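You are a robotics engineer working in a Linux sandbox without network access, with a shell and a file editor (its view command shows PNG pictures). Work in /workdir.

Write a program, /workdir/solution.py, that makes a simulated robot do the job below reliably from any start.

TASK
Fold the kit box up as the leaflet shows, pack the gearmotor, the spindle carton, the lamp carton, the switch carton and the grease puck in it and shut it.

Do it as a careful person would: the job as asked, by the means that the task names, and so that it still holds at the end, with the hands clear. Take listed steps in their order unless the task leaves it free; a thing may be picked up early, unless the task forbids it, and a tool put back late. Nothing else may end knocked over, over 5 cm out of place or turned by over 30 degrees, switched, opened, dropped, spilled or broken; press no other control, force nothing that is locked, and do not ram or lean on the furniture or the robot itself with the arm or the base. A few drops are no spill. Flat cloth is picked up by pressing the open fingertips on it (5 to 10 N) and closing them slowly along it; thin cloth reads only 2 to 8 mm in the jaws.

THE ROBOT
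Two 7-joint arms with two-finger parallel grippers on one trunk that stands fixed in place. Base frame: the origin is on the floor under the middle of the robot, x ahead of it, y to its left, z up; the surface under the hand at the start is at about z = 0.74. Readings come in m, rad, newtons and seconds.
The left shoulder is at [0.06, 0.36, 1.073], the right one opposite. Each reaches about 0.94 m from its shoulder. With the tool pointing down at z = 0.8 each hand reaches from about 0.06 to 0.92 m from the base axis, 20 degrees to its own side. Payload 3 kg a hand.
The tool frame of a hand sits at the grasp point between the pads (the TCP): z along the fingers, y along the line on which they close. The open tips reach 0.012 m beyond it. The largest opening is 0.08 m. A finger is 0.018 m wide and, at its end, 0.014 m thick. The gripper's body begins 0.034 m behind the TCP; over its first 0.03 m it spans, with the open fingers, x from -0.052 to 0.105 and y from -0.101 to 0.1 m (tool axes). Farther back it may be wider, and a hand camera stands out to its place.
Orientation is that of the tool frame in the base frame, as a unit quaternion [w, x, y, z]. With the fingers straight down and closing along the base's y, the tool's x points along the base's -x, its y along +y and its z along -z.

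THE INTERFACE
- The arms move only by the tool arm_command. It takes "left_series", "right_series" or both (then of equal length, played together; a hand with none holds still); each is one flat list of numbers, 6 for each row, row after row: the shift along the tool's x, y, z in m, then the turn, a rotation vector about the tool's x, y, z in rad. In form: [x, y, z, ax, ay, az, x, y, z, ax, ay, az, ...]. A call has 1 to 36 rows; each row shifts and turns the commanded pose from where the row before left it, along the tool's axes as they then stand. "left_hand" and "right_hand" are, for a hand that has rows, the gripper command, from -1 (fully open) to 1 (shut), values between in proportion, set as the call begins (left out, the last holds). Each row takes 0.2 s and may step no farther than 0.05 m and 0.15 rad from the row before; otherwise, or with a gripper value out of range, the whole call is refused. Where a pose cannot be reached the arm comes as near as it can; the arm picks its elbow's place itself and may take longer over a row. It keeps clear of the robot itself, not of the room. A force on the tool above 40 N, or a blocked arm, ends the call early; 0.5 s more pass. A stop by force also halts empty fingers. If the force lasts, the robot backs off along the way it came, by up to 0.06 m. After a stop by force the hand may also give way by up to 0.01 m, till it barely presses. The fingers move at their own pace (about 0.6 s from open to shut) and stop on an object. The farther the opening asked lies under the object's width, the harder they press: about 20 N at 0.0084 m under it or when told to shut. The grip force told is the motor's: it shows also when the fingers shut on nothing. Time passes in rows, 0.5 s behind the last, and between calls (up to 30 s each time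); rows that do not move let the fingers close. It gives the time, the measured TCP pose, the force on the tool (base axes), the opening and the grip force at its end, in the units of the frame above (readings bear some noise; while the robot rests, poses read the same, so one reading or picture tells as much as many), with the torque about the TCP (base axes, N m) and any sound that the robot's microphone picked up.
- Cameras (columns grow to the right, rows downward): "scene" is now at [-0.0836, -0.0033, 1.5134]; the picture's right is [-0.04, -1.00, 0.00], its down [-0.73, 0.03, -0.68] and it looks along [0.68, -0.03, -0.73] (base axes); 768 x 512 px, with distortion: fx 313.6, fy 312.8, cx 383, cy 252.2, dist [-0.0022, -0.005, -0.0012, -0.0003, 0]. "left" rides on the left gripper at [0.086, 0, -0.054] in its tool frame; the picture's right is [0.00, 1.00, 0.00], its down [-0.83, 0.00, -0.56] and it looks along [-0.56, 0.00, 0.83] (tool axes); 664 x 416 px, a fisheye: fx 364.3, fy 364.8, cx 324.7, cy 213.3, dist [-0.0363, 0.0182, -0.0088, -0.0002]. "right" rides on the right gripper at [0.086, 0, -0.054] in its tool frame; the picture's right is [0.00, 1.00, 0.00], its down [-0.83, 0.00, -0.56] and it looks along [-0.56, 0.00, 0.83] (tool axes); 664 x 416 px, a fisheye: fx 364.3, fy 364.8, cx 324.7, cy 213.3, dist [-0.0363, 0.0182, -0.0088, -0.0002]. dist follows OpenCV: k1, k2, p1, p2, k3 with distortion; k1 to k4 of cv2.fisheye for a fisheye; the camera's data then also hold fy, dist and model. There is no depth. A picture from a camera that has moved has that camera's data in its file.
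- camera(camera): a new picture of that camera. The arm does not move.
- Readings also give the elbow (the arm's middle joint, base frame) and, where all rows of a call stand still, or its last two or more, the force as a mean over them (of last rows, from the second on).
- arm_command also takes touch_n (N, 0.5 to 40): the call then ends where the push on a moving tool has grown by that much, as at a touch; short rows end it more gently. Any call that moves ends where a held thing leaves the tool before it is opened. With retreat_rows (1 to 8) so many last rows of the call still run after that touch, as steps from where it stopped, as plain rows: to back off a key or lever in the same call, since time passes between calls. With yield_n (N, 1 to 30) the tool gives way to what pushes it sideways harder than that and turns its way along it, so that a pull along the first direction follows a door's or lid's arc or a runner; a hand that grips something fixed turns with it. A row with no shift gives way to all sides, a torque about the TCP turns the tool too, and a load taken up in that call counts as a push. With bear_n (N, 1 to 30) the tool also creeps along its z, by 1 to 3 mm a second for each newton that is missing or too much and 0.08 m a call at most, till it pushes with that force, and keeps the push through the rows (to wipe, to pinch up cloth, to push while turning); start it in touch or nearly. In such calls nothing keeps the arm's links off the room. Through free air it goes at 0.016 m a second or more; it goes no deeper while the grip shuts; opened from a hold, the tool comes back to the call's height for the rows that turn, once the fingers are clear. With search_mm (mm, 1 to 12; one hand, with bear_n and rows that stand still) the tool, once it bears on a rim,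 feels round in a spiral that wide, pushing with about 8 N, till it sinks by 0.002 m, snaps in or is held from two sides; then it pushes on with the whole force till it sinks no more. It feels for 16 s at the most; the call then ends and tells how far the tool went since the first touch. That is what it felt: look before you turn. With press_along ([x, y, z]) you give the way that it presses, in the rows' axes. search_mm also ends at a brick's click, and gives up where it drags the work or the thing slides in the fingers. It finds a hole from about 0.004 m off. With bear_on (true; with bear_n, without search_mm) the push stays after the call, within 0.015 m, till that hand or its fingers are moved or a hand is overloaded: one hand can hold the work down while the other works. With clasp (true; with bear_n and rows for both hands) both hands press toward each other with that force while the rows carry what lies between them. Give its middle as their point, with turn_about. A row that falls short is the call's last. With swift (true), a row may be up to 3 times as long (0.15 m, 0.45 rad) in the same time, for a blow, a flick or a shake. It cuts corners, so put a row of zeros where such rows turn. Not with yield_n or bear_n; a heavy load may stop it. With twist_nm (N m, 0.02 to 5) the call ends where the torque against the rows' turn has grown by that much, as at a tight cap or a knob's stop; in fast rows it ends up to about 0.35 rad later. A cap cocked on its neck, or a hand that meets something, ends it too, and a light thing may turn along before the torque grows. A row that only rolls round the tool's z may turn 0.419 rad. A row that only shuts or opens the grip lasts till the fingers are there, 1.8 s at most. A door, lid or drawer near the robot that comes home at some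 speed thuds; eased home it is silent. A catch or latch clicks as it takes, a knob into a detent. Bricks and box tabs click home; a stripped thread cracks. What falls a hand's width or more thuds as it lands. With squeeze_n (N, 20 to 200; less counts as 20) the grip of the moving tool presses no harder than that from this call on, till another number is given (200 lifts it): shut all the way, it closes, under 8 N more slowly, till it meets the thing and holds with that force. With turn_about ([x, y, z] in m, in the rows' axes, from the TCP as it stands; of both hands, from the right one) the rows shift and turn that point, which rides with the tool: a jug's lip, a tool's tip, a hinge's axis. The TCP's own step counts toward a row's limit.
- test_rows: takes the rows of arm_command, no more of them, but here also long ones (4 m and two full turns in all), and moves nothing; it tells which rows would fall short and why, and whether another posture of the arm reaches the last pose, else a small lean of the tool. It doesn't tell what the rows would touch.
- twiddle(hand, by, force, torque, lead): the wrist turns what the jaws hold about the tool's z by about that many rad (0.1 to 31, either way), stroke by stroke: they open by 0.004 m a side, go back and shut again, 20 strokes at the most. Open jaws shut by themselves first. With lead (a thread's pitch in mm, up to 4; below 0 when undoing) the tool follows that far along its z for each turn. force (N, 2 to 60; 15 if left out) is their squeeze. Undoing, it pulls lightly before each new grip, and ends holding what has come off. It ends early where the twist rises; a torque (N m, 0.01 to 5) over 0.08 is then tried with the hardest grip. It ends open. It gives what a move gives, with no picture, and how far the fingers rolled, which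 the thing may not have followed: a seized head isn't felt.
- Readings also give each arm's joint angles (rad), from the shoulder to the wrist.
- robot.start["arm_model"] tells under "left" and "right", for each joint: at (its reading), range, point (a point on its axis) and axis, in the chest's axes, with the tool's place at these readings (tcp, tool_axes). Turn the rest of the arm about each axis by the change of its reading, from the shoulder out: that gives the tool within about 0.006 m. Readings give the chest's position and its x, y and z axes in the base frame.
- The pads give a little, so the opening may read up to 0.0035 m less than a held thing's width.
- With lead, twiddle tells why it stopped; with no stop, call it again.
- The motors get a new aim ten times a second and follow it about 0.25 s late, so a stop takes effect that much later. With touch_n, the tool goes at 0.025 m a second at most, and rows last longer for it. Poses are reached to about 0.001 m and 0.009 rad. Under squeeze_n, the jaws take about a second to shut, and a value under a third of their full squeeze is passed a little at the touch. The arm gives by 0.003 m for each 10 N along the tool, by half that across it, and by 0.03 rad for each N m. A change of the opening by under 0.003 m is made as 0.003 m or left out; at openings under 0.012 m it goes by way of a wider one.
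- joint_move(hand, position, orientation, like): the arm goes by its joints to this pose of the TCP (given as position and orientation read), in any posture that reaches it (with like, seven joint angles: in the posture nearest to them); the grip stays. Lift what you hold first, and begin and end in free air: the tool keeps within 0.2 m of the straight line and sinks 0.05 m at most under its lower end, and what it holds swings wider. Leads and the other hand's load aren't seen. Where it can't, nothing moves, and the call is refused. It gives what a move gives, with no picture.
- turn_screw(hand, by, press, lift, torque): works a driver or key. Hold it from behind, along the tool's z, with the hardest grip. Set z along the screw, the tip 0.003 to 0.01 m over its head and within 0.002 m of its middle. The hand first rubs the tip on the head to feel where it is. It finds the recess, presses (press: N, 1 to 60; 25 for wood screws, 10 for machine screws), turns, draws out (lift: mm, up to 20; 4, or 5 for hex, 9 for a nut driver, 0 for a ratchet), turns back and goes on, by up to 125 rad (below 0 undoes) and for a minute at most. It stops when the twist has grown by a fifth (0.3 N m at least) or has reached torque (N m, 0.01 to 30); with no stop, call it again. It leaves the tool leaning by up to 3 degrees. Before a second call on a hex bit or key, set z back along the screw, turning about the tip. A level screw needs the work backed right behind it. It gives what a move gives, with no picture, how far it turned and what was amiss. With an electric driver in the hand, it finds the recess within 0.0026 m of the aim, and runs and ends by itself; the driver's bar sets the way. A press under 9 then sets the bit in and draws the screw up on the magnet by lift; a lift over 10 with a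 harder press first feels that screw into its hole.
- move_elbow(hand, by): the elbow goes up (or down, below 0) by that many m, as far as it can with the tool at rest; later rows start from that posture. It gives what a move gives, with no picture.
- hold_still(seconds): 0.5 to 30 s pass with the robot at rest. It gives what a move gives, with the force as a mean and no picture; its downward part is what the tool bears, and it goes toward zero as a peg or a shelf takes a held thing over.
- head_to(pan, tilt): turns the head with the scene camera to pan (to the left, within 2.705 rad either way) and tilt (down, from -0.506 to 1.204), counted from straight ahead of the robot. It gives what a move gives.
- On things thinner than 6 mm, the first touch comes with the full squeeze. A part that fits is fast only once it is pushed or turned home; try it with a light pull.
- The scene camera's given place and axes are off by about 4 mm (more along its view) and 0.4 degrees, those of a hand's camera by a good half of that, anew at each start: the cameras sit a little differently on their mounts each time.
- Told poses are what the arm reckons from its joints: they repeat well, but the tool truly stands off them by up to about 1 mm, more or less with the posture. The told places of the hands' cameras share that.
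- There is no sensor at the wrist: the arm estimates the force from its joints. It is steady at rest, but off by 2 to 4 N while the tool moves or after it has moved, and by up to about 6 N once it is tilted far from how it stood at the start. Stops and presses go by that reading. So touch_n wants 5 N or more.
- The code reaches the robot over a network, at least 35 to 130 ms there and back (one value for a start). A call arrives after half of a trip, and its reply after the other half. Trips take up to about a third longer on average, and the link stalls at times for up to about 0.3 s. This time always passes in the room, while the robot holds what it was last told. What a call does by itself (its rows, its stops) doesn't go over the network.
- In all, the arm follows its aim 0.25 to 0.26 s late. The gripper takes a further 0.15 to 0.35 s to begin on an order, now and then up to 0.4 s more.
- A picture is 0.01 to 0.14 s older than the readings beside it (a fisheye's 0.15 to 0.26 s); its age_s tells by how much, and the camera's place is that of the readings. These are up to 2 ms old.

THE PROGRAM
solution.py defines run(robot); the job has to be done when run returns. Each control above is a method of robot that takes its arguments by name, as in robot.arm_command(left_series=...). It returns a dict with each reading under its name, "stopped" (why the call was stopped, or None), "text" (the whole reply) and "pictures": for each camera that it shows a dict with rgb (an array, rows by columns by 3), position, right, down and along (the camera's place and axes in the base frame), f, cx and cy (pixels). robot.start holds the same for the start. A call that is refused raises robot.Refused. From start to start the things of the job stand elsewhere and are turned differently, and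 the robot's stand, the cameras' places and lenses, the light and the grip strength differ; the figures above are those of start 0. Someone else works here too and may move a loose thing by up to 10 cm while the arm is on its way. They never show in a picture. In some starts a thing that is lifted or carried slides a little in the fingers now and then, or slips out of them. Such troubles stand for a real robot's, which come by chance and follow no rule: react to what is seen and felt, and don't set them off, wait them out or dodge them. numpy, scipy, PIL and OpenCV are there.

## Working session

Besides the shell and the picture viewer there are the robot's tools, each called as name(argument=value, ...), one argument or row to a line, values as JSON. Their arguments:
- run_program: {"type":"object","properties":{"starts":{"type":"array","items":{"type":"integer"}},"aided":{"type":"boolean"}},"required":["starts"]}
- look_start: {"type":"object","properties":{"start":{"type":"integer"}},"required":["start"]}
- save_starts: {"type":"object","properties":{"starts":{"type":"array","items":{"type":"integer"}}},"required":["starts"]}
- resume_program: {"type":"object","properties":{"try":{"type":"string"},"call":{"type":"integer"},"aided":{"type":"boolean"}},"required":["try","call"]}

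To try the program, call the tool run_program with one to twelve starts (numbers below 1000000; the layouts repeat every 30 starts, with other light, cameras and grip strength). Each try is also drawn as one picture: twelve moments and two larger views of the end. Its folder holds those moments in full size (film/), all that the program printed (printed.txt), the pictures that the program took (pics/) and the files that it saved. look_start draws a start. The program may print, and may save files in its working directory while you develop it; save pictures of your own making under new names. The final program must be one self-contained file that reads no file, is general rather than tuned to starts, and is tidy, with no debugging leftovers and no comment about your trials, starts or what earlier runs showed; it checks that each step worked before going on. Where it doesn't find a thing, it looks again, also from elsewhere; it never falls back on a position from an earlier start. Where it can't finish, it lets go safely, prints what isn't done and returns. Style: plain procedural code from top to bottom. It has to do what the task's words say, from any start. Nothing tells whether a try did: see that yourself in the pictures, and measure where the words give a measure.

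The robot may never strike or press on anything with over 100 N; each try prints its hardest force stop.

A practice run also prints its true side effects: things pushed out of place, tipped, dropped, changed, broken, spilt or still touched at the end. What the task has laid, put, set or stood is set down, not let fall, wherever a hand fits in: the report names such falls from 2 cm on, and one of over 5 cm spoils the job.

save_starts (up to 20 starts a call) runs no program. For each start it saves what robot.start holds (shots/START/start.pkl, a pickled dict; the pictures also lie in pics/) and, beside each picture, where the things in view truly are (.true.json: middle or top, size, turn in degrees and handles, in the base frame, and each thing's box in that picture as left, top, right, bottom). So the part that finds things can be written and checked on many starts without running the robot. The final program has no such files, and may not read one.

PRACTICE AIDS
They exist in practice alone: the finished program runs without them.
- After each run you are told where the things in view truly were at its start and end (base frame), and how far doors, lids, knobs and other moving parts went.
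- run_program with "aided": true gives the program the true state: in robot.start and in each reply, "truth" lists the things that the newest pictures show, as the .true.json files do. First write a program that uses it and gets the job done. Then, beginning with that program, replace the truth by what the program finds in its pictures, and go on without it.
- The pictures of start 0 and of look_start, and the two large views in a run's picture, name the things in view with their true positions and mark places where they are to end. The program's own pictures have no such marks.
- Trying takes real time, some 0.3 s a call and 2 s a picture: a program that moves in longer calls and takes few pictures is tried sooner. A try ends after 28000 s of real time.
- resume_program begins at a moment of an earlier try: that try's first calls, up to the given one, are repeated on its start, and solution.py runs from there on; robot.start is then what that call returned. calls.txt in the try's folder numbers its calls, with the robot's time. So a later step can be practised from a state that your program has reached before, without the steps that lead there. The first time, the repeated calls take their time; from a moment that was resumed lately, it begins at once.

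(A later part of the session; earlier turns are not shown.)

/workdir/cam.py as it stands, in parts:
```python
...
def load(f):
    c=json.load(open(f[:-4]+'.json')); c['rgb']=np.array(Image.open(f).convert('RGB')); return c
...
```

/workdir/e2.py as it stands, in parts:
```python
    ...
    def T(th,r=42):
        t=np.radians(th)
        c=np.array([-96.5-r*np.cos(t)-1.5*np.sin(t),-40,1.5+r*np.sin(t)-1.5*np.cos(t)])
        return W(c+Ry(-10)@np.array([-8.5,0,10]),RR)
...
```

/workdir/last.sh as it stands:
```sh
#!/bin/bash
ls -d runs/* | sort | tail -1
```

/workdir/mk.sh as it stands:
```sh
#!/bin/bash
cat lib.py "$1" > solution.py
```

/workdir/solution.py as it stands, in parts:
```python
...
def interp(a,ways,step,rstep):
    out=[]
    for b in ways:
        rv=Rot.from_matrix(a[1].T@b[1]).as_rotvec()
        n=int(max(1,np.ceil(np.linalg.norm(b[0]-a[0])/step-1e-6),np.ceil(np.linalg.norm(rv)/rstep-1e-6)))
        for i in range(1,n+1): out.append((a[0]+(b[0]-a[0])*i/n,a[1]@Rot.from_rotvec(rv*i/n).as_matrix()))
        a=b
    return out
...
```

View /workdir/v/a.png

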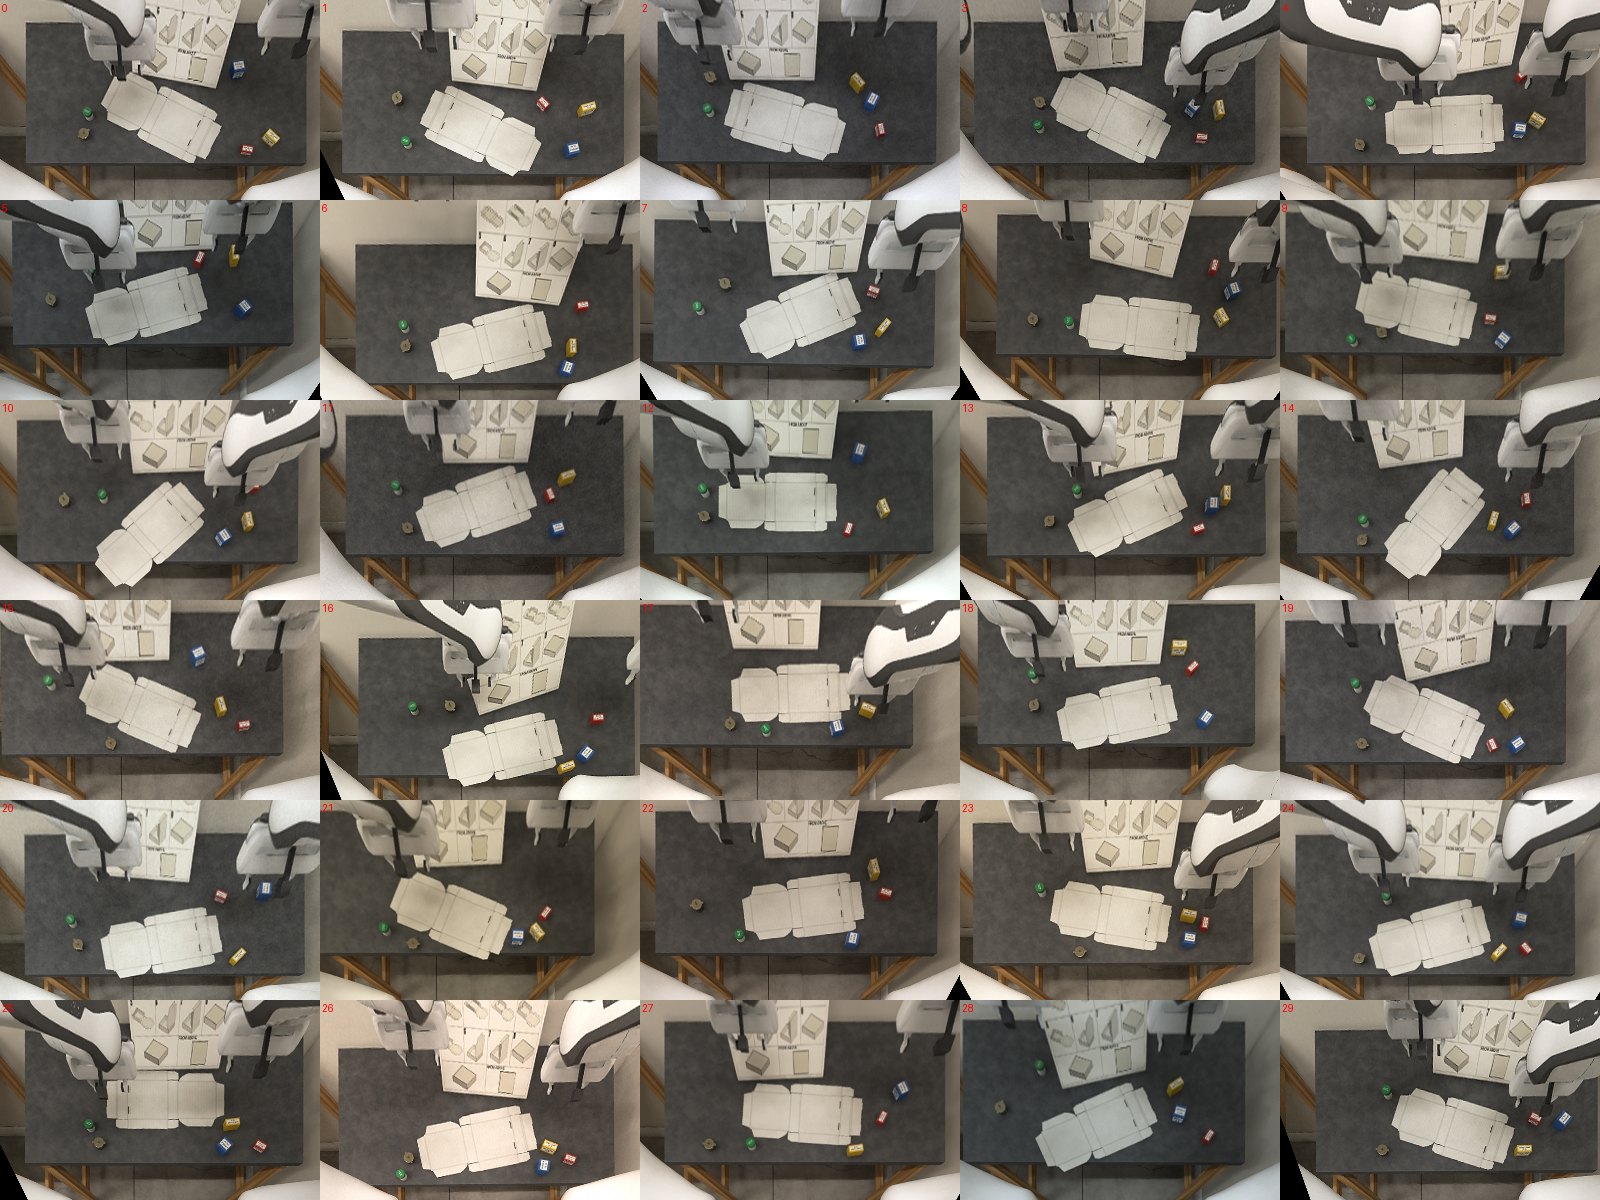

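```bash
cd /workdir && cat > lib.py <<'E'
import numpy as np, pickle, json
from scipy.spatial.transform import Rotation as Rot
from PIL import Image
np.set_printoptions(precision=4,suppress=True,linewidth=200)
S={}
HANDS=('left','right')
LOG=open('log.txt','w')
def log(*a):
    print(*a,file=LOG,flush=True)
def Rx(a): return Rot.from_euler('x',a,degrees=True).as_matrix()
def Ry(a): return Rot.from_euler('y',a,degrees=True).as_matrix()
def Rz(a): return Rot.from_euler('z',a,degrees=True).as_matrix()
DOWN=np.diag([-1.,1,-1])
def sin(a): return np.sin(np.radians(a))
def cos(a): return np.cos(np.radians(a))
def meas(h):
    r=S['r']; q=r[h+'_orientation']
    return np.array(r[h+'_position'],float), Rot.from_quat([q[1],q[2],q[3],q[0]]).as_matrix()
def init(robot):
    S['robot']=robot; S['r']=robot.start; S['cmd']={h:meas(h) for h in HANDS}
    S['T']={}; S['n']=0; truth(robot.start)
    S['B']=(np.zeros(3),np.eye(3))
def truth(r):
    for t in r.get('truth') or []: S['T'][t['name']]=t
def setbox(x,y,yaw): S['B']=(np.array([x,y,0.74]),Rz(yaw))
def boxframe():
    b=S['T']['kit box']; setbox(b['centre'][0],b['centre'][1],b['yaw']); log('boxframe',b['centre'],b['yaw'])
def W(p,R=None):
    o,B=S['B']; P=o+B@(np.array(p,float)/1000)
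    return P if R is None else (P,B@R)
def toB(P):
    o,B=S['B']; return B.T@(np.array(P)-o)*1000
def blend(a,b,t):
    rv=Rot.from_matrix(a[1].T@b[1]).as_rotvec()
    return (a[0]+(b[0]-a[0])*t,a[1]@Rot.from_rotvec(rv*t).as_matrix())
def nsteps(a,b,step,rstep):
    return int(max(1,np.ceil(np.linalg.norm(b[0]-a[0])/step-1e-6),np.ceil(Rot.from_matrix(a[1].T@b[1]).magnitude()/rstep-1e-6)))
def plan(start,ways,step,rstep):
    n=max(len(w) for w in ways.values()); a=dict(start); P={h:[] for h in ways}
    for i in range(n):
        b={h:w[min(i,len(w)-1)] for h,w in ways.items()}
        k=max(nsteps(a[h],b[h],step,rstep) for h in ways)
        for h in ways: P[h]+=[blend(a[h],b[h],(j+1)/k) for j in range(k)]
        a=b
    return P
def rows(a,path):
    out=[]
    for b in path:
        out+=list(a[1].T@(b[0]-a[0]))+list(Rot.from_matrix(a[1].T@b[1]).as_rotvec()); a=b
    return [float(x) for x in out]
def report(tag,hs):
    r=S['r']; s=f"[{S['n']}] {tag} t={r['time']:.1f}"
    for h in hs:
        p,R=meas(h); c=S['cmd'][h]
        s+=f" {h[0]}: p={np.round(toB(p),1)} e={np.round(S['B'][1].T@(p-c[0])*1e3,1)} a={np.degrees(Rot.from_matrix(R@c[1].T).magnitude()):.1f} F={np.round(S['B'][1].T@np.array(r[h+'_ft_force'])).astype(int)} w={r[h+'_width']*1e3:.1f}"
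    if r['stopped']: s+=' STOP '+str(r['stopped'])[:90]
    extra=[l for l in r['text'].split('\n') if not l.startswith(('time','left_','right_','chest','head','left joints','right joints','truth','pictures','stop'))]
    log(s,' '.join(extra)[:300])
def move(left=None,right=None,step=0.04,rstep=0.13,tag='',retry=3,**k):
    import re
    ways={h:(w if isinstance(w,list) else [w]) for h,w in (('left',left),('right',right)) if w is not None}
    P=plan(S['cmd'],ways,step,rstep)
    while len(next(iter(P.values()))):
        old=dict(S['cmd'])
        S['r']=S['robot'].arm_command(**{h+'_series':rows(S['cmd'][h],P[h][:36]) for h in P},**k); S['n']+=1; truth(S['r'])
        for h in P: S['cmd'][h]=P[h][:36][-1]
        report(tag,P)
        if S['r']['stopped']:
            for h in HANDS: S['cmd'][h]=meas(h)
            if retry==0 or 'touch_n' in k: break
            retry-=1
            m=re.search(r'row (\d+)',S['r']['stopped']); i=max(0,int(m.group(1))-3) if m else 0
            ways={h:(P[h][i:] if h in P else [old[h]]) for h in HANDS}
            P=plan(S['cmd'],ways,min(step,0.01),rstep); continue
        if 'bear_n' in k or 'yield_n' in k:
            for h in P: S['cmd'][h]=meas(h)
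        for h in P:
            if np.linalg.norm(meas(h)[0]-S['cmd'][h][0])>0.016: log('SHORT',h); S['cmd'][h]=meas(h)
        P={h:P[h][36:] for h in P}
    return S['r']
def test(left=None,right=None,step=0.01,rstep=0.13):
    ways={h:(w if isinstance(w,list) else [w]) for h,w in (('left',left),('right',right)) if w is not None}
    P=plan(S['cmd'],ways,step,rstep)
    r=S['robot'].test_rows(**{h+'_series':rows(S['cmd'][h],P[h]) for h in P}); S['n']+=1
    return r,P
def pic(c,name=None):
    r=S['robot'].camera(camera=c); S['n']+=1; S['r']=r; truth(r); p=r['pictures'][c]
    if name:
        Image.fromarray(p['rgb']).save(name+'.png')
        json.dump({k:(v.tolist() if hasattr(v,'tolist') else v) for k,v in p.items() if k!='rgb'},open(name+'.json','w'))
    tr=r.get('truth') or []
    log(f"[{S['n']}] pic {c} {name}:",', '.join(f"{short(t['name'])}={t['now']:.0f}" for t in tr if 'now' in t and abs(t['now'])>0.4),*[f"box {np.round(toB(t['centre']),1)} yaw {t['yaw']} tilt {t['tilt']}" for t in tr if t['name']=='kit box'])
    return p
def short(n): return ''.join(w[0] for w in n.split()[2:]).upper()
def still(h,n=1,tag='still',**k):
    return move(**{h:[S['cmd'][h]]*n},tag=tag,**k)
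def lookat(cam,target):
    cam=W(cam); al=W(target)-cam; al/=np.linalg.norm(al)
    right=-np.cross(al,(0,0,1)); right/=np.linalg.norm(right); down=np.cross(al,right)
    C=np.array([[0,1,0],[-0.8258,0,-0.564],[-0.564,0,0.8258]]).T
    R=np.array([right,down,al]).T@C.T
    u,_,v=np.linalg.svd(R);R=u@v
    return cam-R@np.array([0.086,0,-0.054]),R
E
cat > e3.py <<'E'
def run(robot):
    init(robot); boxframe()
    for name,yl,yr in (('camout',-90,90),('camin',90,-90),('ydir',180,0)):
        for tilt in (0,10,20,30):
            RL=Rx(-tilt)@Rz(yl)@DOWN; RR=Rx(tilt)@Rz(yr)@DOWN
            if tilt==0:
                move(left=W([100,200,150],Rz(-10 if yl==180 else 0)@DOWN),right=W([-100,-200,150],DOWN))
                if yl==180: move(left=W([100,200,150],Rz(-90)@DOWN))
            for dy in (0,40):
                move(left=W([170,dy+60,120],RL),right=W([-170,-dy-60,120],RR))
                move(left=W([170,dy,120],RL),right=W([-170,-dy,120],RR))
                r,P=test(left=W([0,dy,120],RL),right=W([0,-dy,120],RR),step=0.005)
                log(name,tilt,dy,r['text'][:500])
E
./mk.sh e3.py
```

```text
(no output)
```

run_program(
  starts=[4],
  aided=true,
)

```text
start 4: the program ran to its end; ended at 84 s after 76 calls; force stops 0; side effects: none; picture: runs/020_start4/film.png
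truly, at the start (base frame, m): kit box middle [0.568, -0.111, 0.741], turned 3.0 degrees; gearmotor middle [0.458, 0.394, 0.756], turned -148.0 degrees; kit box inside top [0.568, -0.11, 0.743], turned 3.0 degrees; spindle carton middle [0.526, -0.386, 0.757], turned -97.0 degrees; lamp carton middle [0.575, -0.473, 0.756], turned -122.0 degrees; switch carton middle [0.801, -0.406, 0.751], turned 125.0 degrees; grease puck middle [0.662, 0.34, 0.755], turned 50.0 degrees; kit box left front ear middle [0.453, -0.244, 0.741], turned to -0.0 degrees (shut 90.0, open 0.0); kit box inner wall middle [0.576, -0.291, 0.741], turned to 0.0 degrees (shut 90.0, open 0.0); kit box wall top middle [0.575, -0.264, 0.741], turned to 0.0 degrees (shut 90.0, open 0.0); kit box front wall middle [0.574, -0.237, 0.741], turned to -0.0 degrees (shut 90.0, open 0.0); kit box left back ear middle [0.441, 0.008, 0.741], turned to 0.0 degrees (shut 90.0, open 0.0); kit box left lid wing middle [0.445, 0.133, 0.741], turned to 0.0 degrees (shut 90.0, open 0.0); kit box left side middle [0.447, -0.117, 0.741], turned to 0.0 degrees (shut 90.0, open 0.0); kit box back wall middle [0.562, 0.014, 0.741], turned to -0.0 degrees (shut 90.0, open 0.0); kit box lid middle [0.556, 0.135, 0.741], turned to 0.0 degrees (shut 90.0, open 0.0)
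truly, at the end (base frame, m): kit box middle [0.568, -0.111, 0.741], turned 3.0 degrees; gearmotor middle [0.458, 0.394, 0.756], turned -148.0 degrees; kit box inside top [0.568, -0.11, 0.743], turned 3.0 degrees; spindle carton middle [0.526, -0.386, 0.757], turned -97.0 degrees; lamp carton middle [0.575, -0.473, 0.756], turned -122.0 degrees; switch carton middle [0.801, -0.406, 0.751], turned 125.0 degrees; grease puck middle [0.662, 0.34, 0.755], turned 50.0 degrees; kit box right side middle [0.688, -0.106, 0.741], turned to 0.0 degrees (shut 90.0, open 0.0); kit box left side middle [0.447, -0.117, 0.741], turned to 0.0 degrees (shut 90.0, open 0.0); kit box right back ear middle [0.682, 0.019, 0.741], turned to 0.0 degrees (shut 90.0, open 0.0); kit box left front ear middle [0.453, -0.244, 0.741], turned to -0.0 degrees (shut 90.0, open 0.0); leaflet middle [0.925, -0.134, 0.873], turned -81.0 degrees; kit box left back ear middle [0.441, 0.008, 0.741], turned to 0.0 degrees (shut 90.0, open 0.0); kit box right front ear middle [0.694, -0.233, 0.741], turned to -0.0 degrees (shut 90.0, open 0.0); kit box back wall middle [0.562, 0.014, 0.741], turned to -0.0 degrees (shut 90.0, open 0.0); kit box front wall middle [0.574, -0.237, 0.741], turned to -0.0 degrees (shut 90.0, open 0.0)
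truly, parts that move: kit box left front ear turns from 90 (shut) to 0 (open) degrees: -0 at the start, -0 to -0 on the way, -0 at the end; kit box inner wall turns from 90 (shut) to 0 (open) degrees: 0 at the start, 0 to 0 on the way, 0 at the end; kit box wall top turns from 90 (shut) to 0 (open) degrees: 0 at the start, 0 to 0 on the way, 0 at the end; kit box front wall turns from 90 (shut) to 0 (open) degrees: -0 at the start, -0 to -0 on the way, -0 at the end; kit box left back ear turns from 90 (shut) to 0 (open) degrees: 0 at the start, 0 to 0 on the way, 0 at the end; kit box left lid wing turns from 90 (shut) to 0 (open) degrees: 0 at the start, 0 to 0 on the way, 0 at the end; kit box left side turns from 90 (shut) to 0 (open) degrees: 0 at the start, 0 to 0 on the way, 0 at the end; kit box back wall turns from 90 (shut) to 0 (open) degrees: -0 at the start, -0 to -0 on the way, -0 at the end
```

```bash
cd /workdir && grep -v '^\[' runs/020_start4/log.txt | cut -c1-420; grep -c SHORT runs/020_start4/log.txt
```

```text
boxframe [0.568, -0.111, 0.741] 3.0
SHORT left
camout 0 0 every row is in reach
camout 0 40 every row is in reach
camout 10 0 every row is in reach
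camout 10 40 every row is in reach
camout 20 0 left hand would fall short: row 34 (row 34: the arm would meet the other arm; short by 0.003 m and 0.0 rad; another posture of the arm reaches the last pose)
camout 20 40 every row is in reach
camout 30 0 every row is in reach
camout 30 40 every row is in reach
SHORT left
camin 0 0 every row is in reach
camin 0 40 every row is in reach
camin 10 0 every row is in reach
camin 10 40 every row is in reach
camin 20 0 every row is in reach
camin 20 40 every row is in reach
camin 30 0 every row is in reach
camin 30 40 every row is in reach
SHORT left
ydir 0 0 every row is in reach
ydir 0 40 right hand would fall short: row 30 (row 30: the arm would meet the other arm; short by 0.003 m and 0.0 rad; no clear posture reaches the last pose from here; it does with the tool turned by [0.262, 0.017, 0.0] rad about the base axes)
ydir 10 0 every row is in reach
ydir 10 40 every row is in reach
ydir 20 0 right hand would fall short: row 28 (row 28: the arm would meet the other arm; short by 0.005 m and 0.0 rad; another posture of the arm reaches the last pose)
ydir 20 40 every row is in reach
ydir 30 0 every row is in reach
ydir 30 40 every row is in reach
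3
```

```bash
cd /workdir && grep -B2 -A3 SHORT runs/020_start4/log.txt | cut -c1-260; python3 -c "
import pickle
d=pickle.load(open('shots/4/start.pkl','rb'))
m=d['arm_model']
import pprint
pprint.pprint(m['left'],width=200,compact=True); print(d.keys())"
```

```text
[2]  t=5.7 l: p=[170.1  60.  120.1] e=[ 0.1 -0.   0.1] a=0.4 F=[1 0 1] w=79.9 r: p=[-169.7  -60.1  120.3] e=[ 0.3 -0.1  0.3] a=0.1 F=[1 1 1] w=79.9 
[3]  t=7.0 l: p=[168.8  21.1 120.5] e=[-1.2 21.1  0.5] a=0.3 F=[ 0  1 -2] w=79.9 r: p=[-170.3    0.1  120. ] e=[-0.3  0.1  0. ] a=0.1 F=[0 2 3] w=79.9 left hand out of reach, approached as far as the arm can: row 2 (row 2: the arm is stretched; short by 0.021 
SHORT left
camout 0 0 every row is in reach
[5]  t=8.8 l: p=[170.6  99.7 119.9] e=[ 0.6 -0.3 -0.1] a=0.3 F=[-1  1  0] w=79.9 r: p=[-170.2 -100.3  119.7] e=[-0.2 -0.3 -0.3] a=0.1 F=[0 0 0] w=79.9 
[6]  t=9.8 l: p=[170.2  39.2 119.4] e=[ 0.2 -0.8 -0.6] a=0.4 F=[-1  0  0] w=79.9 r: p=[-169.3  -39.4  120.3] e=[0.7 0.6 0.3] a=0.1 F=[0 1 1] w=79.9 
--
[27]  t=31.1 l: p=[169.4  60.2 119.8] e=[-0.6  0.2 -0.2] a=0.2 F=[0 1 0] w=79.9 r: p=[-170.   -60.6  120.1] e=[-0.  -0.6  0.1] a=0.3 F=[1 0 0] w=79.9 
[28]  t=34.7 l: p=[168.3  19.2 119.6] e=[-1.7 19.2 -0.4] a=0.3 F=[0 1 0] w=79.9 r: p=[-169.8   -0.1  119.9] e=[ 0.2 -0.1 -0.1] a=0.3 F=[0 0 2] w=79.9 left hand out of reach, approached as far as the arm can: row 2 (row 2: joint 7 at its end (1 is at the should
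SHORT left
camin 0 0 every row is in reach
[30]  t=36.2 l: p=[170.3  99.7 120.1] e=[ 0.3 -0.3  0.1] a=0.4 F=[0 0 0] w=79.9 r: p=[-169.9 -100.8  120.2] e=[ 0.1 -0.8  0.2] a=0.4 F=[1 1 1] w=79.9 
[31]  t=37.2 l: p=[170.4  39.6 120.2] e=[ 0.4 -0.4  0.2] a=0.5 F=[ 0  0 -1] w=79.9 r: p=[-169.9  -40.   120.2] e=[0.1 0.  0.2] a=0.4 F=[1 1 1] w=79.9 
--
[53]  t=61.6 l: p=[170.7  61.  119.9] e=[ 0.7  1.  -0.1] a=0.4 F=[ 1  1 -1] w=79.9 r: p=[-170.4  -59.5  120. ] e=[-0.4  0.5  0. ] a=0.3 F=[3 0 1] w=79.9 
[54]  t=62.9 l: p=[169.2  20.7 120.3] e=[-0.8 20.7  0.3] a=0.2 F=[ 0  1 -1] w=79.9 r: p=[-169.7    0.5  119.8] e=[ 0.3  0.5 -0.2] a=0.3 F=[0 0 1] w=79.9 left hand out of reach, approached as far as the arm can: row 2 (row 2: the arm is stretched; short by 0.02
SHORT left
ydir 0 0 every row is in reach
[56]  t=64.5 l: p=[170.  100.1 119.6] e=[-0.   0.1 -0.4] a=0.2 F=[-1  1  0] w=79.9 r: p=[-170.7  -99.7  120. ] e=[-0.7  0.3  0. ] a=0.4 F=[1 2 3] w=79.9 
[57]  t=65.5 l: p=[170.5  40.3 119.6] e=[ 0.5  0.3 -0.4] a=0.4 F=[0 1 0] w=79.9 r: p=[-170.3  -38.9  120.6] e=[-0.3  1.1  0.6] a=0.3 F=[1 1 0] w=79.9 
{'at': [0.54908, -0.24138, 0.1665, 2.37295, 0.04695, 1.0074, 0.68574],
 'axis': [[0.0, 0.0, -1.0], [0.5218, 0.853, 0.0], [0.204, -0.1248, -0.971], [0.6518, 0.7573, 0.0396], [-0.6544, 0.5353, 0.534], [0.6331, 0.7741, -0.0001], [0.0001, 0.0001, 1.0]],
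 'point': [[0.06, 0.36, 0.0], [0.06, 0.36, 0.0], [-0.0045, 0.3994, 0.3068], [0.0558, 0.3465, 0.3263], [0.3387, 0.1101, 0.1909], [0.3387, 0.1101, 0.1909], [0.4068, 0.0544, 0.0839]],
 'range': [[-2.86234, 2.86234], [-1.72788, 1.72788], [-2.86234, 2.86234], [0.10472, 3.03687], [-2.86234, 2.86234], [-0.57596, 3.12414], [-3.64774, 2.07694]],
 'slides': [False, False, False, False, False, False, False],
 'tcp': [0.4068, 0.0544, -0.0161],
 'tool_axes': [[-1.0, -0.0001, 0.0001], [-0.0001, 1.0, -0.0001], [-0.0001, -0.0001, -1.0]]}
dict_keys(['stopped', 'text', 'time', 'left_position', 'left_orientation', 'left_ft_force', 'left_wrist_torque', 'left_width', 'left_gripper_force', 'left_joint angles', 'left_elbow', 'right_position', 'right_orientation', 'right_ft_force', 'right_wrist_torque', 'right_width', 'right_gripper_force', 'right_joint angles', 'right_elbow', 'chest position', 'chest axes', 'head pan, tilt', 'pictures', 'arm_model'])
```

```bash
cd /workdir
cat > e3.py <<'E'
def run(robot):
    init(robot); boxframe()
    RL=Rx(-15)@Rz(-90)@DOWN; RR=Rx(15)@Rz(90)@DOWN
    def pair(x,z): return W([x,20,z],RL),W([-x,-20,z],RR)
    def go(ws,**k):
        ps=[pair(*w) for w in ws]
        return move(left=[p[0] for p in ps],right=[p[1] for p in ps],**k)
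    go([(168,100)],left_hand=1,right_hand=1)
    go([(168,25)])
    go([(168,12.5)],step=0.003,tag='down')
    go([(155,12.5)],step=0.003,tag='in')
    go([(153,12.5)],step=0.003,tag='in')
    def edge(th,d=5): return (96.5+48*cos(th)+1.5*sin(th)+13.5-d,14+48*sin(th))
    last=0
    for th in (10,30,60):
        go([edge(a) for a in range(last+5,th+1,5)],step=0.003,tag=f'th{th}'); last=th
        pic('left',f'l{th}')
    pic('scene','s60')
E
./mk.sh e3.py
```

```text
(no output)
```

run_program(
  starts=[4],
  aided=true,
)

```text
start 4: the program ran to its end; ended at 18 s after 13 calls; force stops 1, the hardest at 40 N; side effects: kit box right side is still touched; kit box left side is still touched; picture: runs/021_start4/film.png
truly, at the start (base frame, m): kit box middle [0.568, -0.111, 0.741], turned 3.0 degrees; gearmotor middle [0.458, 0.394, 0.756], turned -148.0 degrees; kit box inside top [0.568, -0.11, 0.743], turned 3.0 degrees; spindle carton middle [0.526, -0.386, 0.757], turned -97.0 degrees; lamp carton middle [0.575, -0.473, 0.756], turned -122.0 degrees; switch carton middle [0.801, -0.406, 0.751], turned 125.0 degrees; grease puck middle [0.662, 0.34, 0.755], turned 50.0 degrees; kit box left front ear middle [0.453, -0.244, 0.741], turned to -0.0 degrees (shut 90.0, open 0.0); kit box inner wall middle [0.576, -0.291, 0.741], turned to 0.0 degrees (shut 90.0, open 0.0); kit box wall top middle [0.575, -0.264, 0.741], turned to 0.0 degrees (shut 90.0, open 0.0); kit box front wall middle [0.574, -0.237, 0.741], turned to -0.0 degrees (shut 90.0, open 0.0); kit box left back ear middle [0.441, 0.008, 0.741], turned to 0.0 degrees (shut 90.0, open 0.0); kit box left lid wing middle [0.445, 0.133, 0.741], turned to 0.0 degrees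 (shut 90.0, open 0.0); kit box left side middle [0.447, -0.117, 0.741], turned to 0.0 degrees (shut 90.0, open 0.0); kit box back wall middle [0.562, 0.014, 0.741], turned to -0.0 degrees (shut 90.0, open 0.0); kit box lid middle [0.556, 0.135, 0.741], turned to 0.0 degrees (shut 90.0, open 0.0)
truly, at the end (base frame, m): kit box middle [0.586, -0.109, 0.753], turned 3.0 degrees; gearmotor middle [0.458, 0.394, 0.756], turned -148.0 degrees; kit box inside top [0.586, -0.108, 0.755], turned 3.0 degrees; spindle carton middle [0.526, -0.386, 0.757], turned -97.0 degrees; lamp carton middle [0.575, -0.473, 0.756], turned -122.0 degrees; grease puck middle [0.662, 0.34, 0.755], turned 50.0 degrees; kit box right side middle [0.686, -0.103, 0.765], turned to 86.2 degrees (shut 90.0, open 0.0); kit box left side middle [0.468, -0.116, 0.773], turned to 13.7 degrees (shut 90.0, open 0.0); kit box right back ear middle [0.679, 0.022, 0.765], turned to 0.0 degrees (shut 90.0, open 0.0); kit box left front ear middle [0.476, -0.244, 0.773], turned to 0.1 degrees (shut 90.0, open 0.0); kit box left back ear middle [0.461, 0.009, 0.773], turned to 0.0 degrees (shut 90.0, open 0.0); kit box back wall middle [0.579, 0.016, 0.754], turned to 2.0 degrees (shut 90.0, open 0.0); kit box front wall middle [0.594, -0.235, 0.753], turned to 0.2 degrees (shut 90.0, open 0.0); kit box wall top middle [0.596, -0.262, 0.753], turned to -0.0 degrees (shut 90.0, open 0.0); leaflet middle [0.925, -0.134, 0.873], turned -81.0 degrees; kit box inner wall middle [0.597, -0.289, 0.753], turned to -0.0 degrees (shut 90.0, open 0.0)
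truly, parts that move: kit box left front ear turns from 90 (shut) to 0 (open) degrees: -0 at the start, -0 to 0.1 on the way, 0.1 at the end; kit box inner wall turns from 90 (shut) to 0 (open) degrees: 0 at the start, 0 to 0 on the way, -0 at the end; kit box wall top turns from 90 (shut) to 0 (open) degrees: 0 at the start, 0 to 0 on the way, -0 at the end; kit box front wall turns from 90 (shut) to 0 (open) degrees: -0 at the start, -0 to 0.2 on the way, 0.2 at the end; kit box left back ear turns from 90 (shut) to 0 (open) degrees: 0 at the start, 0 to 0 on the way, 0 at the end; kit box left lid wing turns from 90 (shut) to 0 (open) degrees: 0 at the start, 0 to 0 on the way, 0 at the end; kit box left side turns from 90 (shut) to 0 (open) degrees: 0 at the start, 0 to 13.8 on the way, 13.7 at the end; kit box back wall turns from 90 (shut) to 0 (open) degrees: -0 at the start, -2.2 to 2 on the way, 2 at the end
```

```bash
cd /workdir && cat $(./last.sh)/log.txt | cut -c1-300
```

```text
boxframe [0.568, -0.111, 0.741] 3.0
[1]  t=3.4 l: p=[167.8  20.5  99.1] e=[-0.2  0.5 -0.9] a=0.1 F=[ 0  0 -1] w=0.0 r: p=[-168.1  -19.5  100.1] e=[-0.1  0.5  0.1] a=0.4 F=[2 0 1] w=0.0 
[2]  t=4.6 l: p=[167.7  19.9  25. ] e=[-0.3 -0.1  0. ] a=0.1 F=[ 1  0 -1] w=0.0 r: p=[-167.6  -20.1   25.4] e=[ 0.4 -0.1  0.4] a=0.2 F=[1 0 1] w=0.0 
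[3] down t=6.2 l: p=[168.   20.2  14.2] e=[-0.   0.2  1.7] a=0.1 F=[0 1 3] w=0.0 r: p=[-168.3  -19.7   14.1] e=[-0.3  0.3  1.6] a=0.2 F=[-1  0  5] w=0.0 
[4] in t=7.7 l: p=[161.4  19.8  14.4] e=[ 6.4 -0.2  1.9] a=0.2 F=[1 0 0] w=0.0 r: p=[-162.   -19.8   13.9] e=[-7.   0.2  1.4] a=0.2 F=[1 2 0] w=9.9 STOP stopped in row 4 (right hand): the force on the tool passed its limit at 40 N (the reading 
[5] in t=9.1 l: p=[157.8  20.3  14.3] e=[2.8 0.3 1.8] a=0.7 F=[5 1 3] w=0.0 r: p=[-156.9  -20.3   14. ] e=[-1.9 -0.3  1.5] a=0.3 F=[-6 -1  6] w=0.0 
[6] in t=10.1 l: p=[157.3  20.8  14.3] e=[4.3 0.8 1.8] a=0.8 F=[8 0 1] w=0.0 r: p=[-156.5  -20.3   14. ] e=[-3.5 -0.3  1.5] a=0.4 F=[-10   0   9] w=0.0 
[7] th10 t=11.5 l: p=[157.8  23.   22.2] e=[ 5.3  3.  -0.1] a=0.9 F=[ 9  2 -2] w=0.0 r: p=[-155.6  -20.6   20.8] e=[-3.1 -0.6 -1.5] a=0.5 F=[-8 -1  1] w=0.0 
[8] pic left l10: BW=-1 box [1.1 0.9 9. ] yaw 3.0 tilt 0
[9] th30 t=14.1 l: p=[156.7  25.4  39.3] e=[9.4 5.4 1.3] a=1.4 F=[19  2 -2] w=0.0 r: p=[-154.1  -21.1   34.8] e=[-6.8 -1.1 -3.2] a=1.0 F=[-16  -1   1] w=0.0 
[10] pic left l30: BW=-2 box [ 1.1  1.9 24. ] yaw 4.0 tilt 1
[11] th60 t=17.5 l: p=[135.2  22.2  60.8] e=[4.9 2.2 5.2] a=0.9 F=[6 3 8] w=0.0 r: p=[-133.9  -21.1   54.2] e=[-3.6 -1.1 -1.4] a=0.6 F=[-9 -1  0] w=0.0 
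[12] pic left l60: RS=86, LS=14, BW=2 box [18.1  1.1 13. ] yaw 3.0 tilt 7
[13] pic scene s60: RS=86, LS=14, BW=2 box [18.1  1.1 13. ] yaw 3.0 tilt 7
```

```bash
cd /workdir
cat > e3.py <<'E'
def run(robot):
    init(robot); boxframe()
    RL=Rx(-15)@Rz(-90)@DOWN; RR=Rx(15)@Rz(90)@DOWN
    def pair(x,z): return W([x,10,z],RL),W([-x,-10,z],RR)
    def go(ws,**k):
        ps=[pair(*w) for w in ws]
        return move(left=[p[0] for p in ps],right=[p[1] for p in ps],**k)
    go([(166,100)],left_hand=1,right_hand=1)
    go([(166,25)])
    go([(164,14.6)],step=0.003,tag='down')
    go([(152,14.6)],step=0.003,tag='in')
    go([(150,21),(146,24)],step=0.003,tag='in'); pic('left')
    def edge(th):
        d=np.interp(th,[20,30,45,60,90],[10,9,6.5,5,3.5]); r=np.interp(th,[30,60],[46,40]) if th<90 else 40
        x=96.5+(48 if th<90 else r)*cos(th)+1.5*sin(th)+13.5-d*(1 if th<90 else sin(th))
        return (x,14+r*sin(th)+(0 if th<90 else 1.5-1.5*cos(th)+d*cos(th)))
    last=15
    for th in (30,45,60,90):
        go([edge(a) for a in range(last+5,th+1,5)],step=0.003,tag=f'th{th}'); last=th
        pic('left',f'l{th}')
    for th in (100,110,120,130):
        go([edge(a) for a in range(90,th+1,5)],step=0.004,tag=f'th{th}')
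        pic('left',f'l{th}');pic('right')
        go([edge(a) for a in range(th,89,-5)]+[(132,54)],step=0.01,tag=f'back')
        pic('left',f'b{th}');pic('right')
    pic('scene','s')
E
./mk.sh e3.py
```

```text
(no output)
```

run_program(
  starts=[4],
  aided=true,
)

```text
start 4: the program ran to its end; ended at 44 s after 39 calls; force stops 0; side effects: none; picture: runs/022_start4/film.png
truly, at the start (base frame, m): kit box middle [0.568, -0.111, 0.741], turned 3.0 degrees; gearmotor middle [0.458, 0.394, 0.756], turned -148.0 degrees; kit box inside top [0.568, -0.11, 0.743], turned 3.0 degrees; spindle carton middle [0.526, -0.386, 0.757], turned -97.0 degrees; lamp carton middle [0.575, -0.473, 0.756], turned -122.0 degrees; switch carton middle [0.801, -0.406, 0.751], turned 125.0 degrees; grease puck middle [0.662, 0.34, 0.755], turned 50.0 degrees; kit box left front ear middle [0.453, -0.244, 0.741], turned to -0.0 degrees (shut 90.0, open 0.0); kit box inner wall middle [0.576, -0.291, 0.741], turned to 0.0 degrees (shut 90.0, open 0.0); kit box wall top middle [0.575, -0.264, 0.741], turned to 0.0 degrees (shut 90.0, open 0.0); kit box front wall middle [0.574, -0.237, 0.741], turned to -0.0 degrees (shut 90.0, open 0.0); kit box left back ear middle [0.441, 0.008, 0.741], turned to 0.0 degrees (shut 90.0, open 0.0); kit box left lid wing middle [0.445, 0.133, 0.741], turned to 0.0 degrees (shut 90.0, open 0.0); kit box left side middle [0.447, -0.117, 0.741], turned to 0.0 degrees (shut 90.0, open 0.0); kit box back wall middle [0.562, 0.014, 0.741], turned to -0.0 degrees (shut 90.0, open 0.0); kit box lid middle [0.556, 0.135, 0.741], turned to 0.0 degrees (shut 90.0, open 0.0)
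truly, at the end (base frame, m): kit box middle [0.548, -0.111, 0.742], turned 3.0 degrees; gearmotor middle [0.458, 0.394, 0.756], turned -148.0 degrees; kit box inside top [0.548, -0.109, 0.743], turned 3.0 degrees; spindle carton middle [0.526, -0.386, 0.757], turned -97.0 degrees; lamp carton middle [0.575, -0.473, 0.756], turned -122.0 degrees; switch carton middle [0.801, -0.406, 0.751], turned 125.0 degrees; grease puck middle [0.662, 0.34, 0.755], turned 50.0 degrees; kit box left side middle [0.428, -0.117, 0.745], turned to 7.1 degrees (shut 90.0, open 0.0); kit box right side middle [0.669, -0.105, 0.742], turned to -0.0 degrees (shut 90.0, open 0.0); kit box left front ear middle [0.435, -0.245, 0.744], turned to 0.1 degrees (shut 90.0, open 0.0); kit box right back ear middle [0.662, 0.02, 0.742], turned to -0.0 degrees (shut 90.0, open 0.0); kit box left back ear middle [0.422, 0.008, 0.745], turned to 0.0 degrees (shut 90.0, open 0.0); kit box right front ear middle [0.675, -0.232, 0.741], turned to 0.0 degrees (shut 90.0, open 0.0); kit box front wall middle [0.555, -0.237, 0.742], turned to 0.0 degrees (shut 90.0, open 0.0); kit box back wall middle [0.542, 0.015, 0.742], turned to -0.1 degrees (shut 90.0, open 0.0); kit box wall top middle [0.556, -0.264, 0.742], turned to -0.0 degrees (shut 90.0, open 0.0)
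truly, parts that move: kit box left front ear turns from 90 (shut) to 0 (open) degrees: -0 at the start, -0 to 0.1 on the way, 0.1 at the end; kit box inner wall turns from 90 (shut) to 0 (open) degrees: 0 at the start, 0 to 0 on the way, 0 at the end; kit box wall top turns from 90 (shut) to 0 (open) degrees: 0 at the start, 0 to 0 on the way, -0 at the end; kit box front wall turns from 90 (shut) to 0 (open) degrees: -0 at the start, -0 to -0 on the way, 0 at the end; kit box left back ear turns from 90 (shut) to 0 (open) degrees: 0 at the start, 0 to 0 on the way, 0 at the end; kit box left lid wing turns from 90 (shut) to 0 (open) degrees: 0 at the start, 0 to 0 on the way, 0 at the end; kit box left side turns from 90 (shut) to 0 (open) degrees: 0 at the start, 0 to 19.9 on the way, 7.1 at the end; kit box back wall turns from 90 (shut) to 0 (open) degrees: -0 at the start, -1.1 to 0.7 on the way, -0.1 at the end
```

```bash
cd /workdir && cat $(./last.sh)/log.txt | cut -c1-300
```

```text
boxframe [0.568, -0.111, 0.741] 3.0
[1]  t=3.2 l: p=[165.6   9.  100.8] e=[-0.4 -1.   0.8] a=0.4 F=[-1  0  0] w=0.0 r: p=[-166.2   -9.8   99.8] e=[-0.2  0.2 -0.2] a=0.1 F=[2 1 2] w=0.0 
[2]  t=4.5 l: p=[165.3   9.8  24.8] e=[-0.7 -0.2 -0.2] a=0.1 F=[ 1  0 -1] w=0.0 r: p=[-166.3  -10.5   24.7] e=[-0.3 -0.5 -0.3] a=0.1 F=[1 1 2] w=0.0 
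[3] down t=6.0 l: p=[163.    9.7  14.3] e=[-1.  -0.3 -0.3] a=0.1 F=[1 0 0] w=0.0 r: p=[-163.6  -10.7   14.7] e=[ 0.4 -0.7  0.1] a=0.1 F=[2 2 2] w=0.0 
[4] in t=7.4 l: p=[156.5  12.4  16.1] e=[4.5 2.4 1.5] a=0.6 F=[12  0 -2] w=0.0 r: p=[-156.   -10.1   14.3] e=[-4.  -0.1 -0.3] a=0.6 F=[-10   1   6] w=0.0 
[5] in t=9.1 l: p=[155.5  14.3  28.2] e=[9.5 4.3 4.2] a=1.2 F=[21  3 -1] w=0.0 r: p=[-154.8  -10.7   20.2] e=[-8.8 -0.7 -3.8] a=1.4 F=[-21  -2  -1] w=0.0 
[6] pic left None: RS=1, BW=-1 box [ 0.1  2.  11. ] yaw 4.0 tilt 2
[7] th30 t=11.2 l: p=[152.9  14.3  40.8] e=[9.5 4.3 3.8] a=1.2 F=[19  3 -1] w=0.0 r: p=[-151.4  -10.6   33.4] e=[-8.  -0.6 -3.6] a=1.3 F=[-17  -1  -1] w=0.0 
[8] pic left l30: LS=13, RS=5, BW=1 box [-6.9  1.4 10. ] yaw 3.0 tilt 5
[9] th45 t=13.0 l: p=[138.3  10.1  44.1] e=[-0.2  0.1 -0.3] a=0.1 F=[ 1  0 -2] w=0.0 r: p=[-138.1   -9.7   44.2] e=[ 0.4  0.3 -0.2] a=0.1 F=[1 2 0] w=0.0 
[10] pic left l45: LS=7 box [-20.   1.   2.] yaw 3.0 tilt 0
[11] th60 t=15.2 l: p=[129.7   9.4  48.6] e=[-0.6 -0.6 -0. ] a=0.1 F=[ 1  0 -2] w=0.0 r: p=[-129.6  -10.5   49.3] e=[ 0.7 -0.5  0.7] a=0.1 F=[0 1 0] w=0.0 
[12] pic left l60: LS=7 box [-20.   1.   2.] yaw 3.0 tilt 0
[13] th90 t=18.6 l: p=[107.3   9.9  56.3] e=[-0.7 -0.1  0.8] a=0.1 F=[ 0 -1 -1] w=0.0 r: p=[-107.2   -9.9   56.1] e=[0.8 0.1 0.6] a=0.1 F=[ 1  0 -2] w=0.0 
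[14] pic left l90: LS=7 box [-20.   1.   2.] yaw 3.0 tilt 0
[15] th100 t=20.1 l: p=[100.4   9.9  55.1] e=[-0.7 -0.1  0.6] a=0.1 F=[ 0  0 -1] w=0.0 r: p=[-101.1  -10.7   54.7] e=[-0.  -0.7  0.2] a=0.1 F=[ 1 -2  0] w=0.0 
[16] pic left l100: LS=7 box [-20.   1.   2.] yaw 3.0 tilt 0
[17] pic right None: LS=7 box [-20.   1.   2.] yaw 3.0 tilt 0
[18] back t=22.4 l: p=[130.8  10.   53.7] e=[-1.2 -0.  -0.3] a=0.1 F=[ 0  1 -1] w=0.0 r: p=[-131.5  -10.    54. ] e=[ 0.5 -0.   0. ] a=0.1 F=[ 3 -1  1] w=0.0 
[19] pic left b100: LS=7 box [-20.   1.   2.] yaw 3.0 tilt 0
[20] pic right None: LS=7 box [-20.   1.   2.] yaw 3.0 tilt 0
[21] th110 t=25.8 l: p=[93.8  9.1 52.8] e=[-0.6 -0.9  0.4] a=0.1 F=[ 1  0 -1] w=0.0 r: p=[-93.9  -9.5  52.4] e=[ 0.5  0.5 -0. ] a=0.1 F=[1 2 0] w=0.0 
[22] pic left l110: LS=7 box [-20.   1.   2.] yaw 3.0 tilt 0
[23] pic right None: LS=7 box [-20.   1.   2.] yaw 3.0 tilt 0
[24] back t=28.5 l: p=[131.4   9.2  53.8] e=[-0.6 -0.8 -0.2] a=0.1 F=[-1  0  0] w=0.0 r: p=[-131.6   -9.3   54.5] e=[0.4 0.7 0.5] a=0.1 F=[ 2  0 -1] w=0.0 
[25] pic left b110: LS=7 box [-20.   1.   2.] yaw 3.0 tilt 0
[26] pic right None: LS=7 box [-20.   1.   2.] yaw 3.0 tilt 0
[27] th120 t=32.2 l: p=[88.1  8.7 49. ] e=[-0.2 -1.3 -0.1] a=0.1 F=[ 0  0 -1] w=0.0 r: p=[-87.9  -9.7  49.8] e=[0.3 0.3 0.7] a=0.1 F=[0 1 1] w=0.0 
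[28] pic left l120: LS=7 box [-20.   1.   2.] yaw 3.0 tilt 0
[29] pic right None: LS=7 box [-20.   1.   2.] yaw 3.0 tilt 0
[30] back t=35.3 l: p=[131.8   9.2  54.3] e=[-0.2 -0.8  0.3] a=0.1 F=[-1  0 -1] w=0.0 r: p=[-131.5   -9.7   54.7] e=[0.5 0.3 0.7] a=0.2 F=[2 1 1] w=0.0 
[31] pic left b120: LS=7 box [-20.   1.   2.] yaw 3.0 tilt 0
[32] pic right None: LS=7 box [-20.   1.   2.] yaw 3.0 tilt 0
[33] th130 t=39.9 l: p=[82.   8.1 44.5] e=[-0.7 -1.9 -0.4] a=0.1 F=[ 0 -1 -1] w=0.0 r: p=[-82.9  -9.5  44.9] e=[-0.2  0.5  0. ] a=0.1 F=[1 1 2] w=0.0 
[34] pic left l130: LS=7 box [-20.   1.   2.] yaw 3.0 tilt 0
[35] pic right None: LS=7 box [-20.   1.   2.] yaw 3.0 tilt 0
[36] back t=43.4 l: p=[131.3   8.4  53.5] e=[-0.7 -1.6 -0.5] a=0.2 F=[ 0  0 -1] w=0.0 r: p=[-131.9   -9.    54.5] e=[0.1 1.  0.5] a=0.2 F=[0 0 0] w=0.0 
[37] pic left b130: LS=7 box [-20.   1.   2.] yaw 3.0 tilt 0
[38] pic right None: LS=7 box [-20.   1.   2.] yaw 3.0 tilt 0
[39] pic scene s: LS=7 box [-20.   1.   2.] yaw 3.0 tilt 0
```

```bash
cd /workdir
cat > e3.py <<'E'
def run(robot):
    init(robot); boxframe()
    RL=Ry(22)@Rz(-180)@DOWN; RR=DOWN
    move(left=W([100,100,150],Rz(-90)@DOWN),right=W([-170,0,100],RR),right_hand=1)
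    move(left=W([40,0,30],RL),right=W([-160,0,25],RR))
    move(left=W([40,0,5],RL),right=W([-158,0,10.5],RR),step=0.003,tag='hold')
    z0=toB(meas('right')[0])[2]
    move(left=W([30,0,5],RL),step=0.003,tag='drag')
    move(left=W([25,0,5],RL),step=0.003,tag='drag')
    pic('right','a')
    x=toB(meas('right')[0])[0]+9+144.5   # hinge shift
    log('shift',x)
    def T(th,R=6,T=2.8,r=48,tilt=0):
        c=np.array([x-96.5-(r-R)*cos(th)+T*sin(th),0,1.5+(r-R)*sin(th)+T*cos(th)])
        return W(c+Ry(-tilt)@np.array([-9,0,12]),Ry(-tilt)@RR)
    last=0
    for th in (10,30,50):
        move(right=[T(a) for a in range(last+5,th+1,5)],step=0.003,tag=f'th{th}'); last=th; pic('right',f'b{th}')
    move(right=[W([x-150,0,55],RR),W([x-156,0,30],RR)],step=0.01,tag='back'); pic('right','c')
    def U(th,r=40,T=4):
        c=np.array([x-96.5-r*cos(th)+(T-1.5)*sin(th),0,1.5+r*sin(th)+(T-1.5)*cos(th)])
        tilt=20
        return W(c+Ry(-tilt)@np.array([-9,0,12]),Ry(-tilt)@RR)
    move(right=[W([x-162,0,22],Ry(-20)),][:0]+[W([x-162,0,22],Ry(-20)@RR),U(30,46),U(40,42),U(50),U(60)],step=0.005,tag='up'); pic('right','d')
    for th in (75,90,105,120,135):
        move(right=[U(a) for a in range(60,th+1,5)],step=0.006,tag=f'th{th}'); pic('right',f'b{th}')
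        move(right=[U(a) for a in range(th,39,-10)],step=0.01,tag='back'); pic('right',f'c{th}')
E
./mk.sh e3.py
```

```text
(no output)
```

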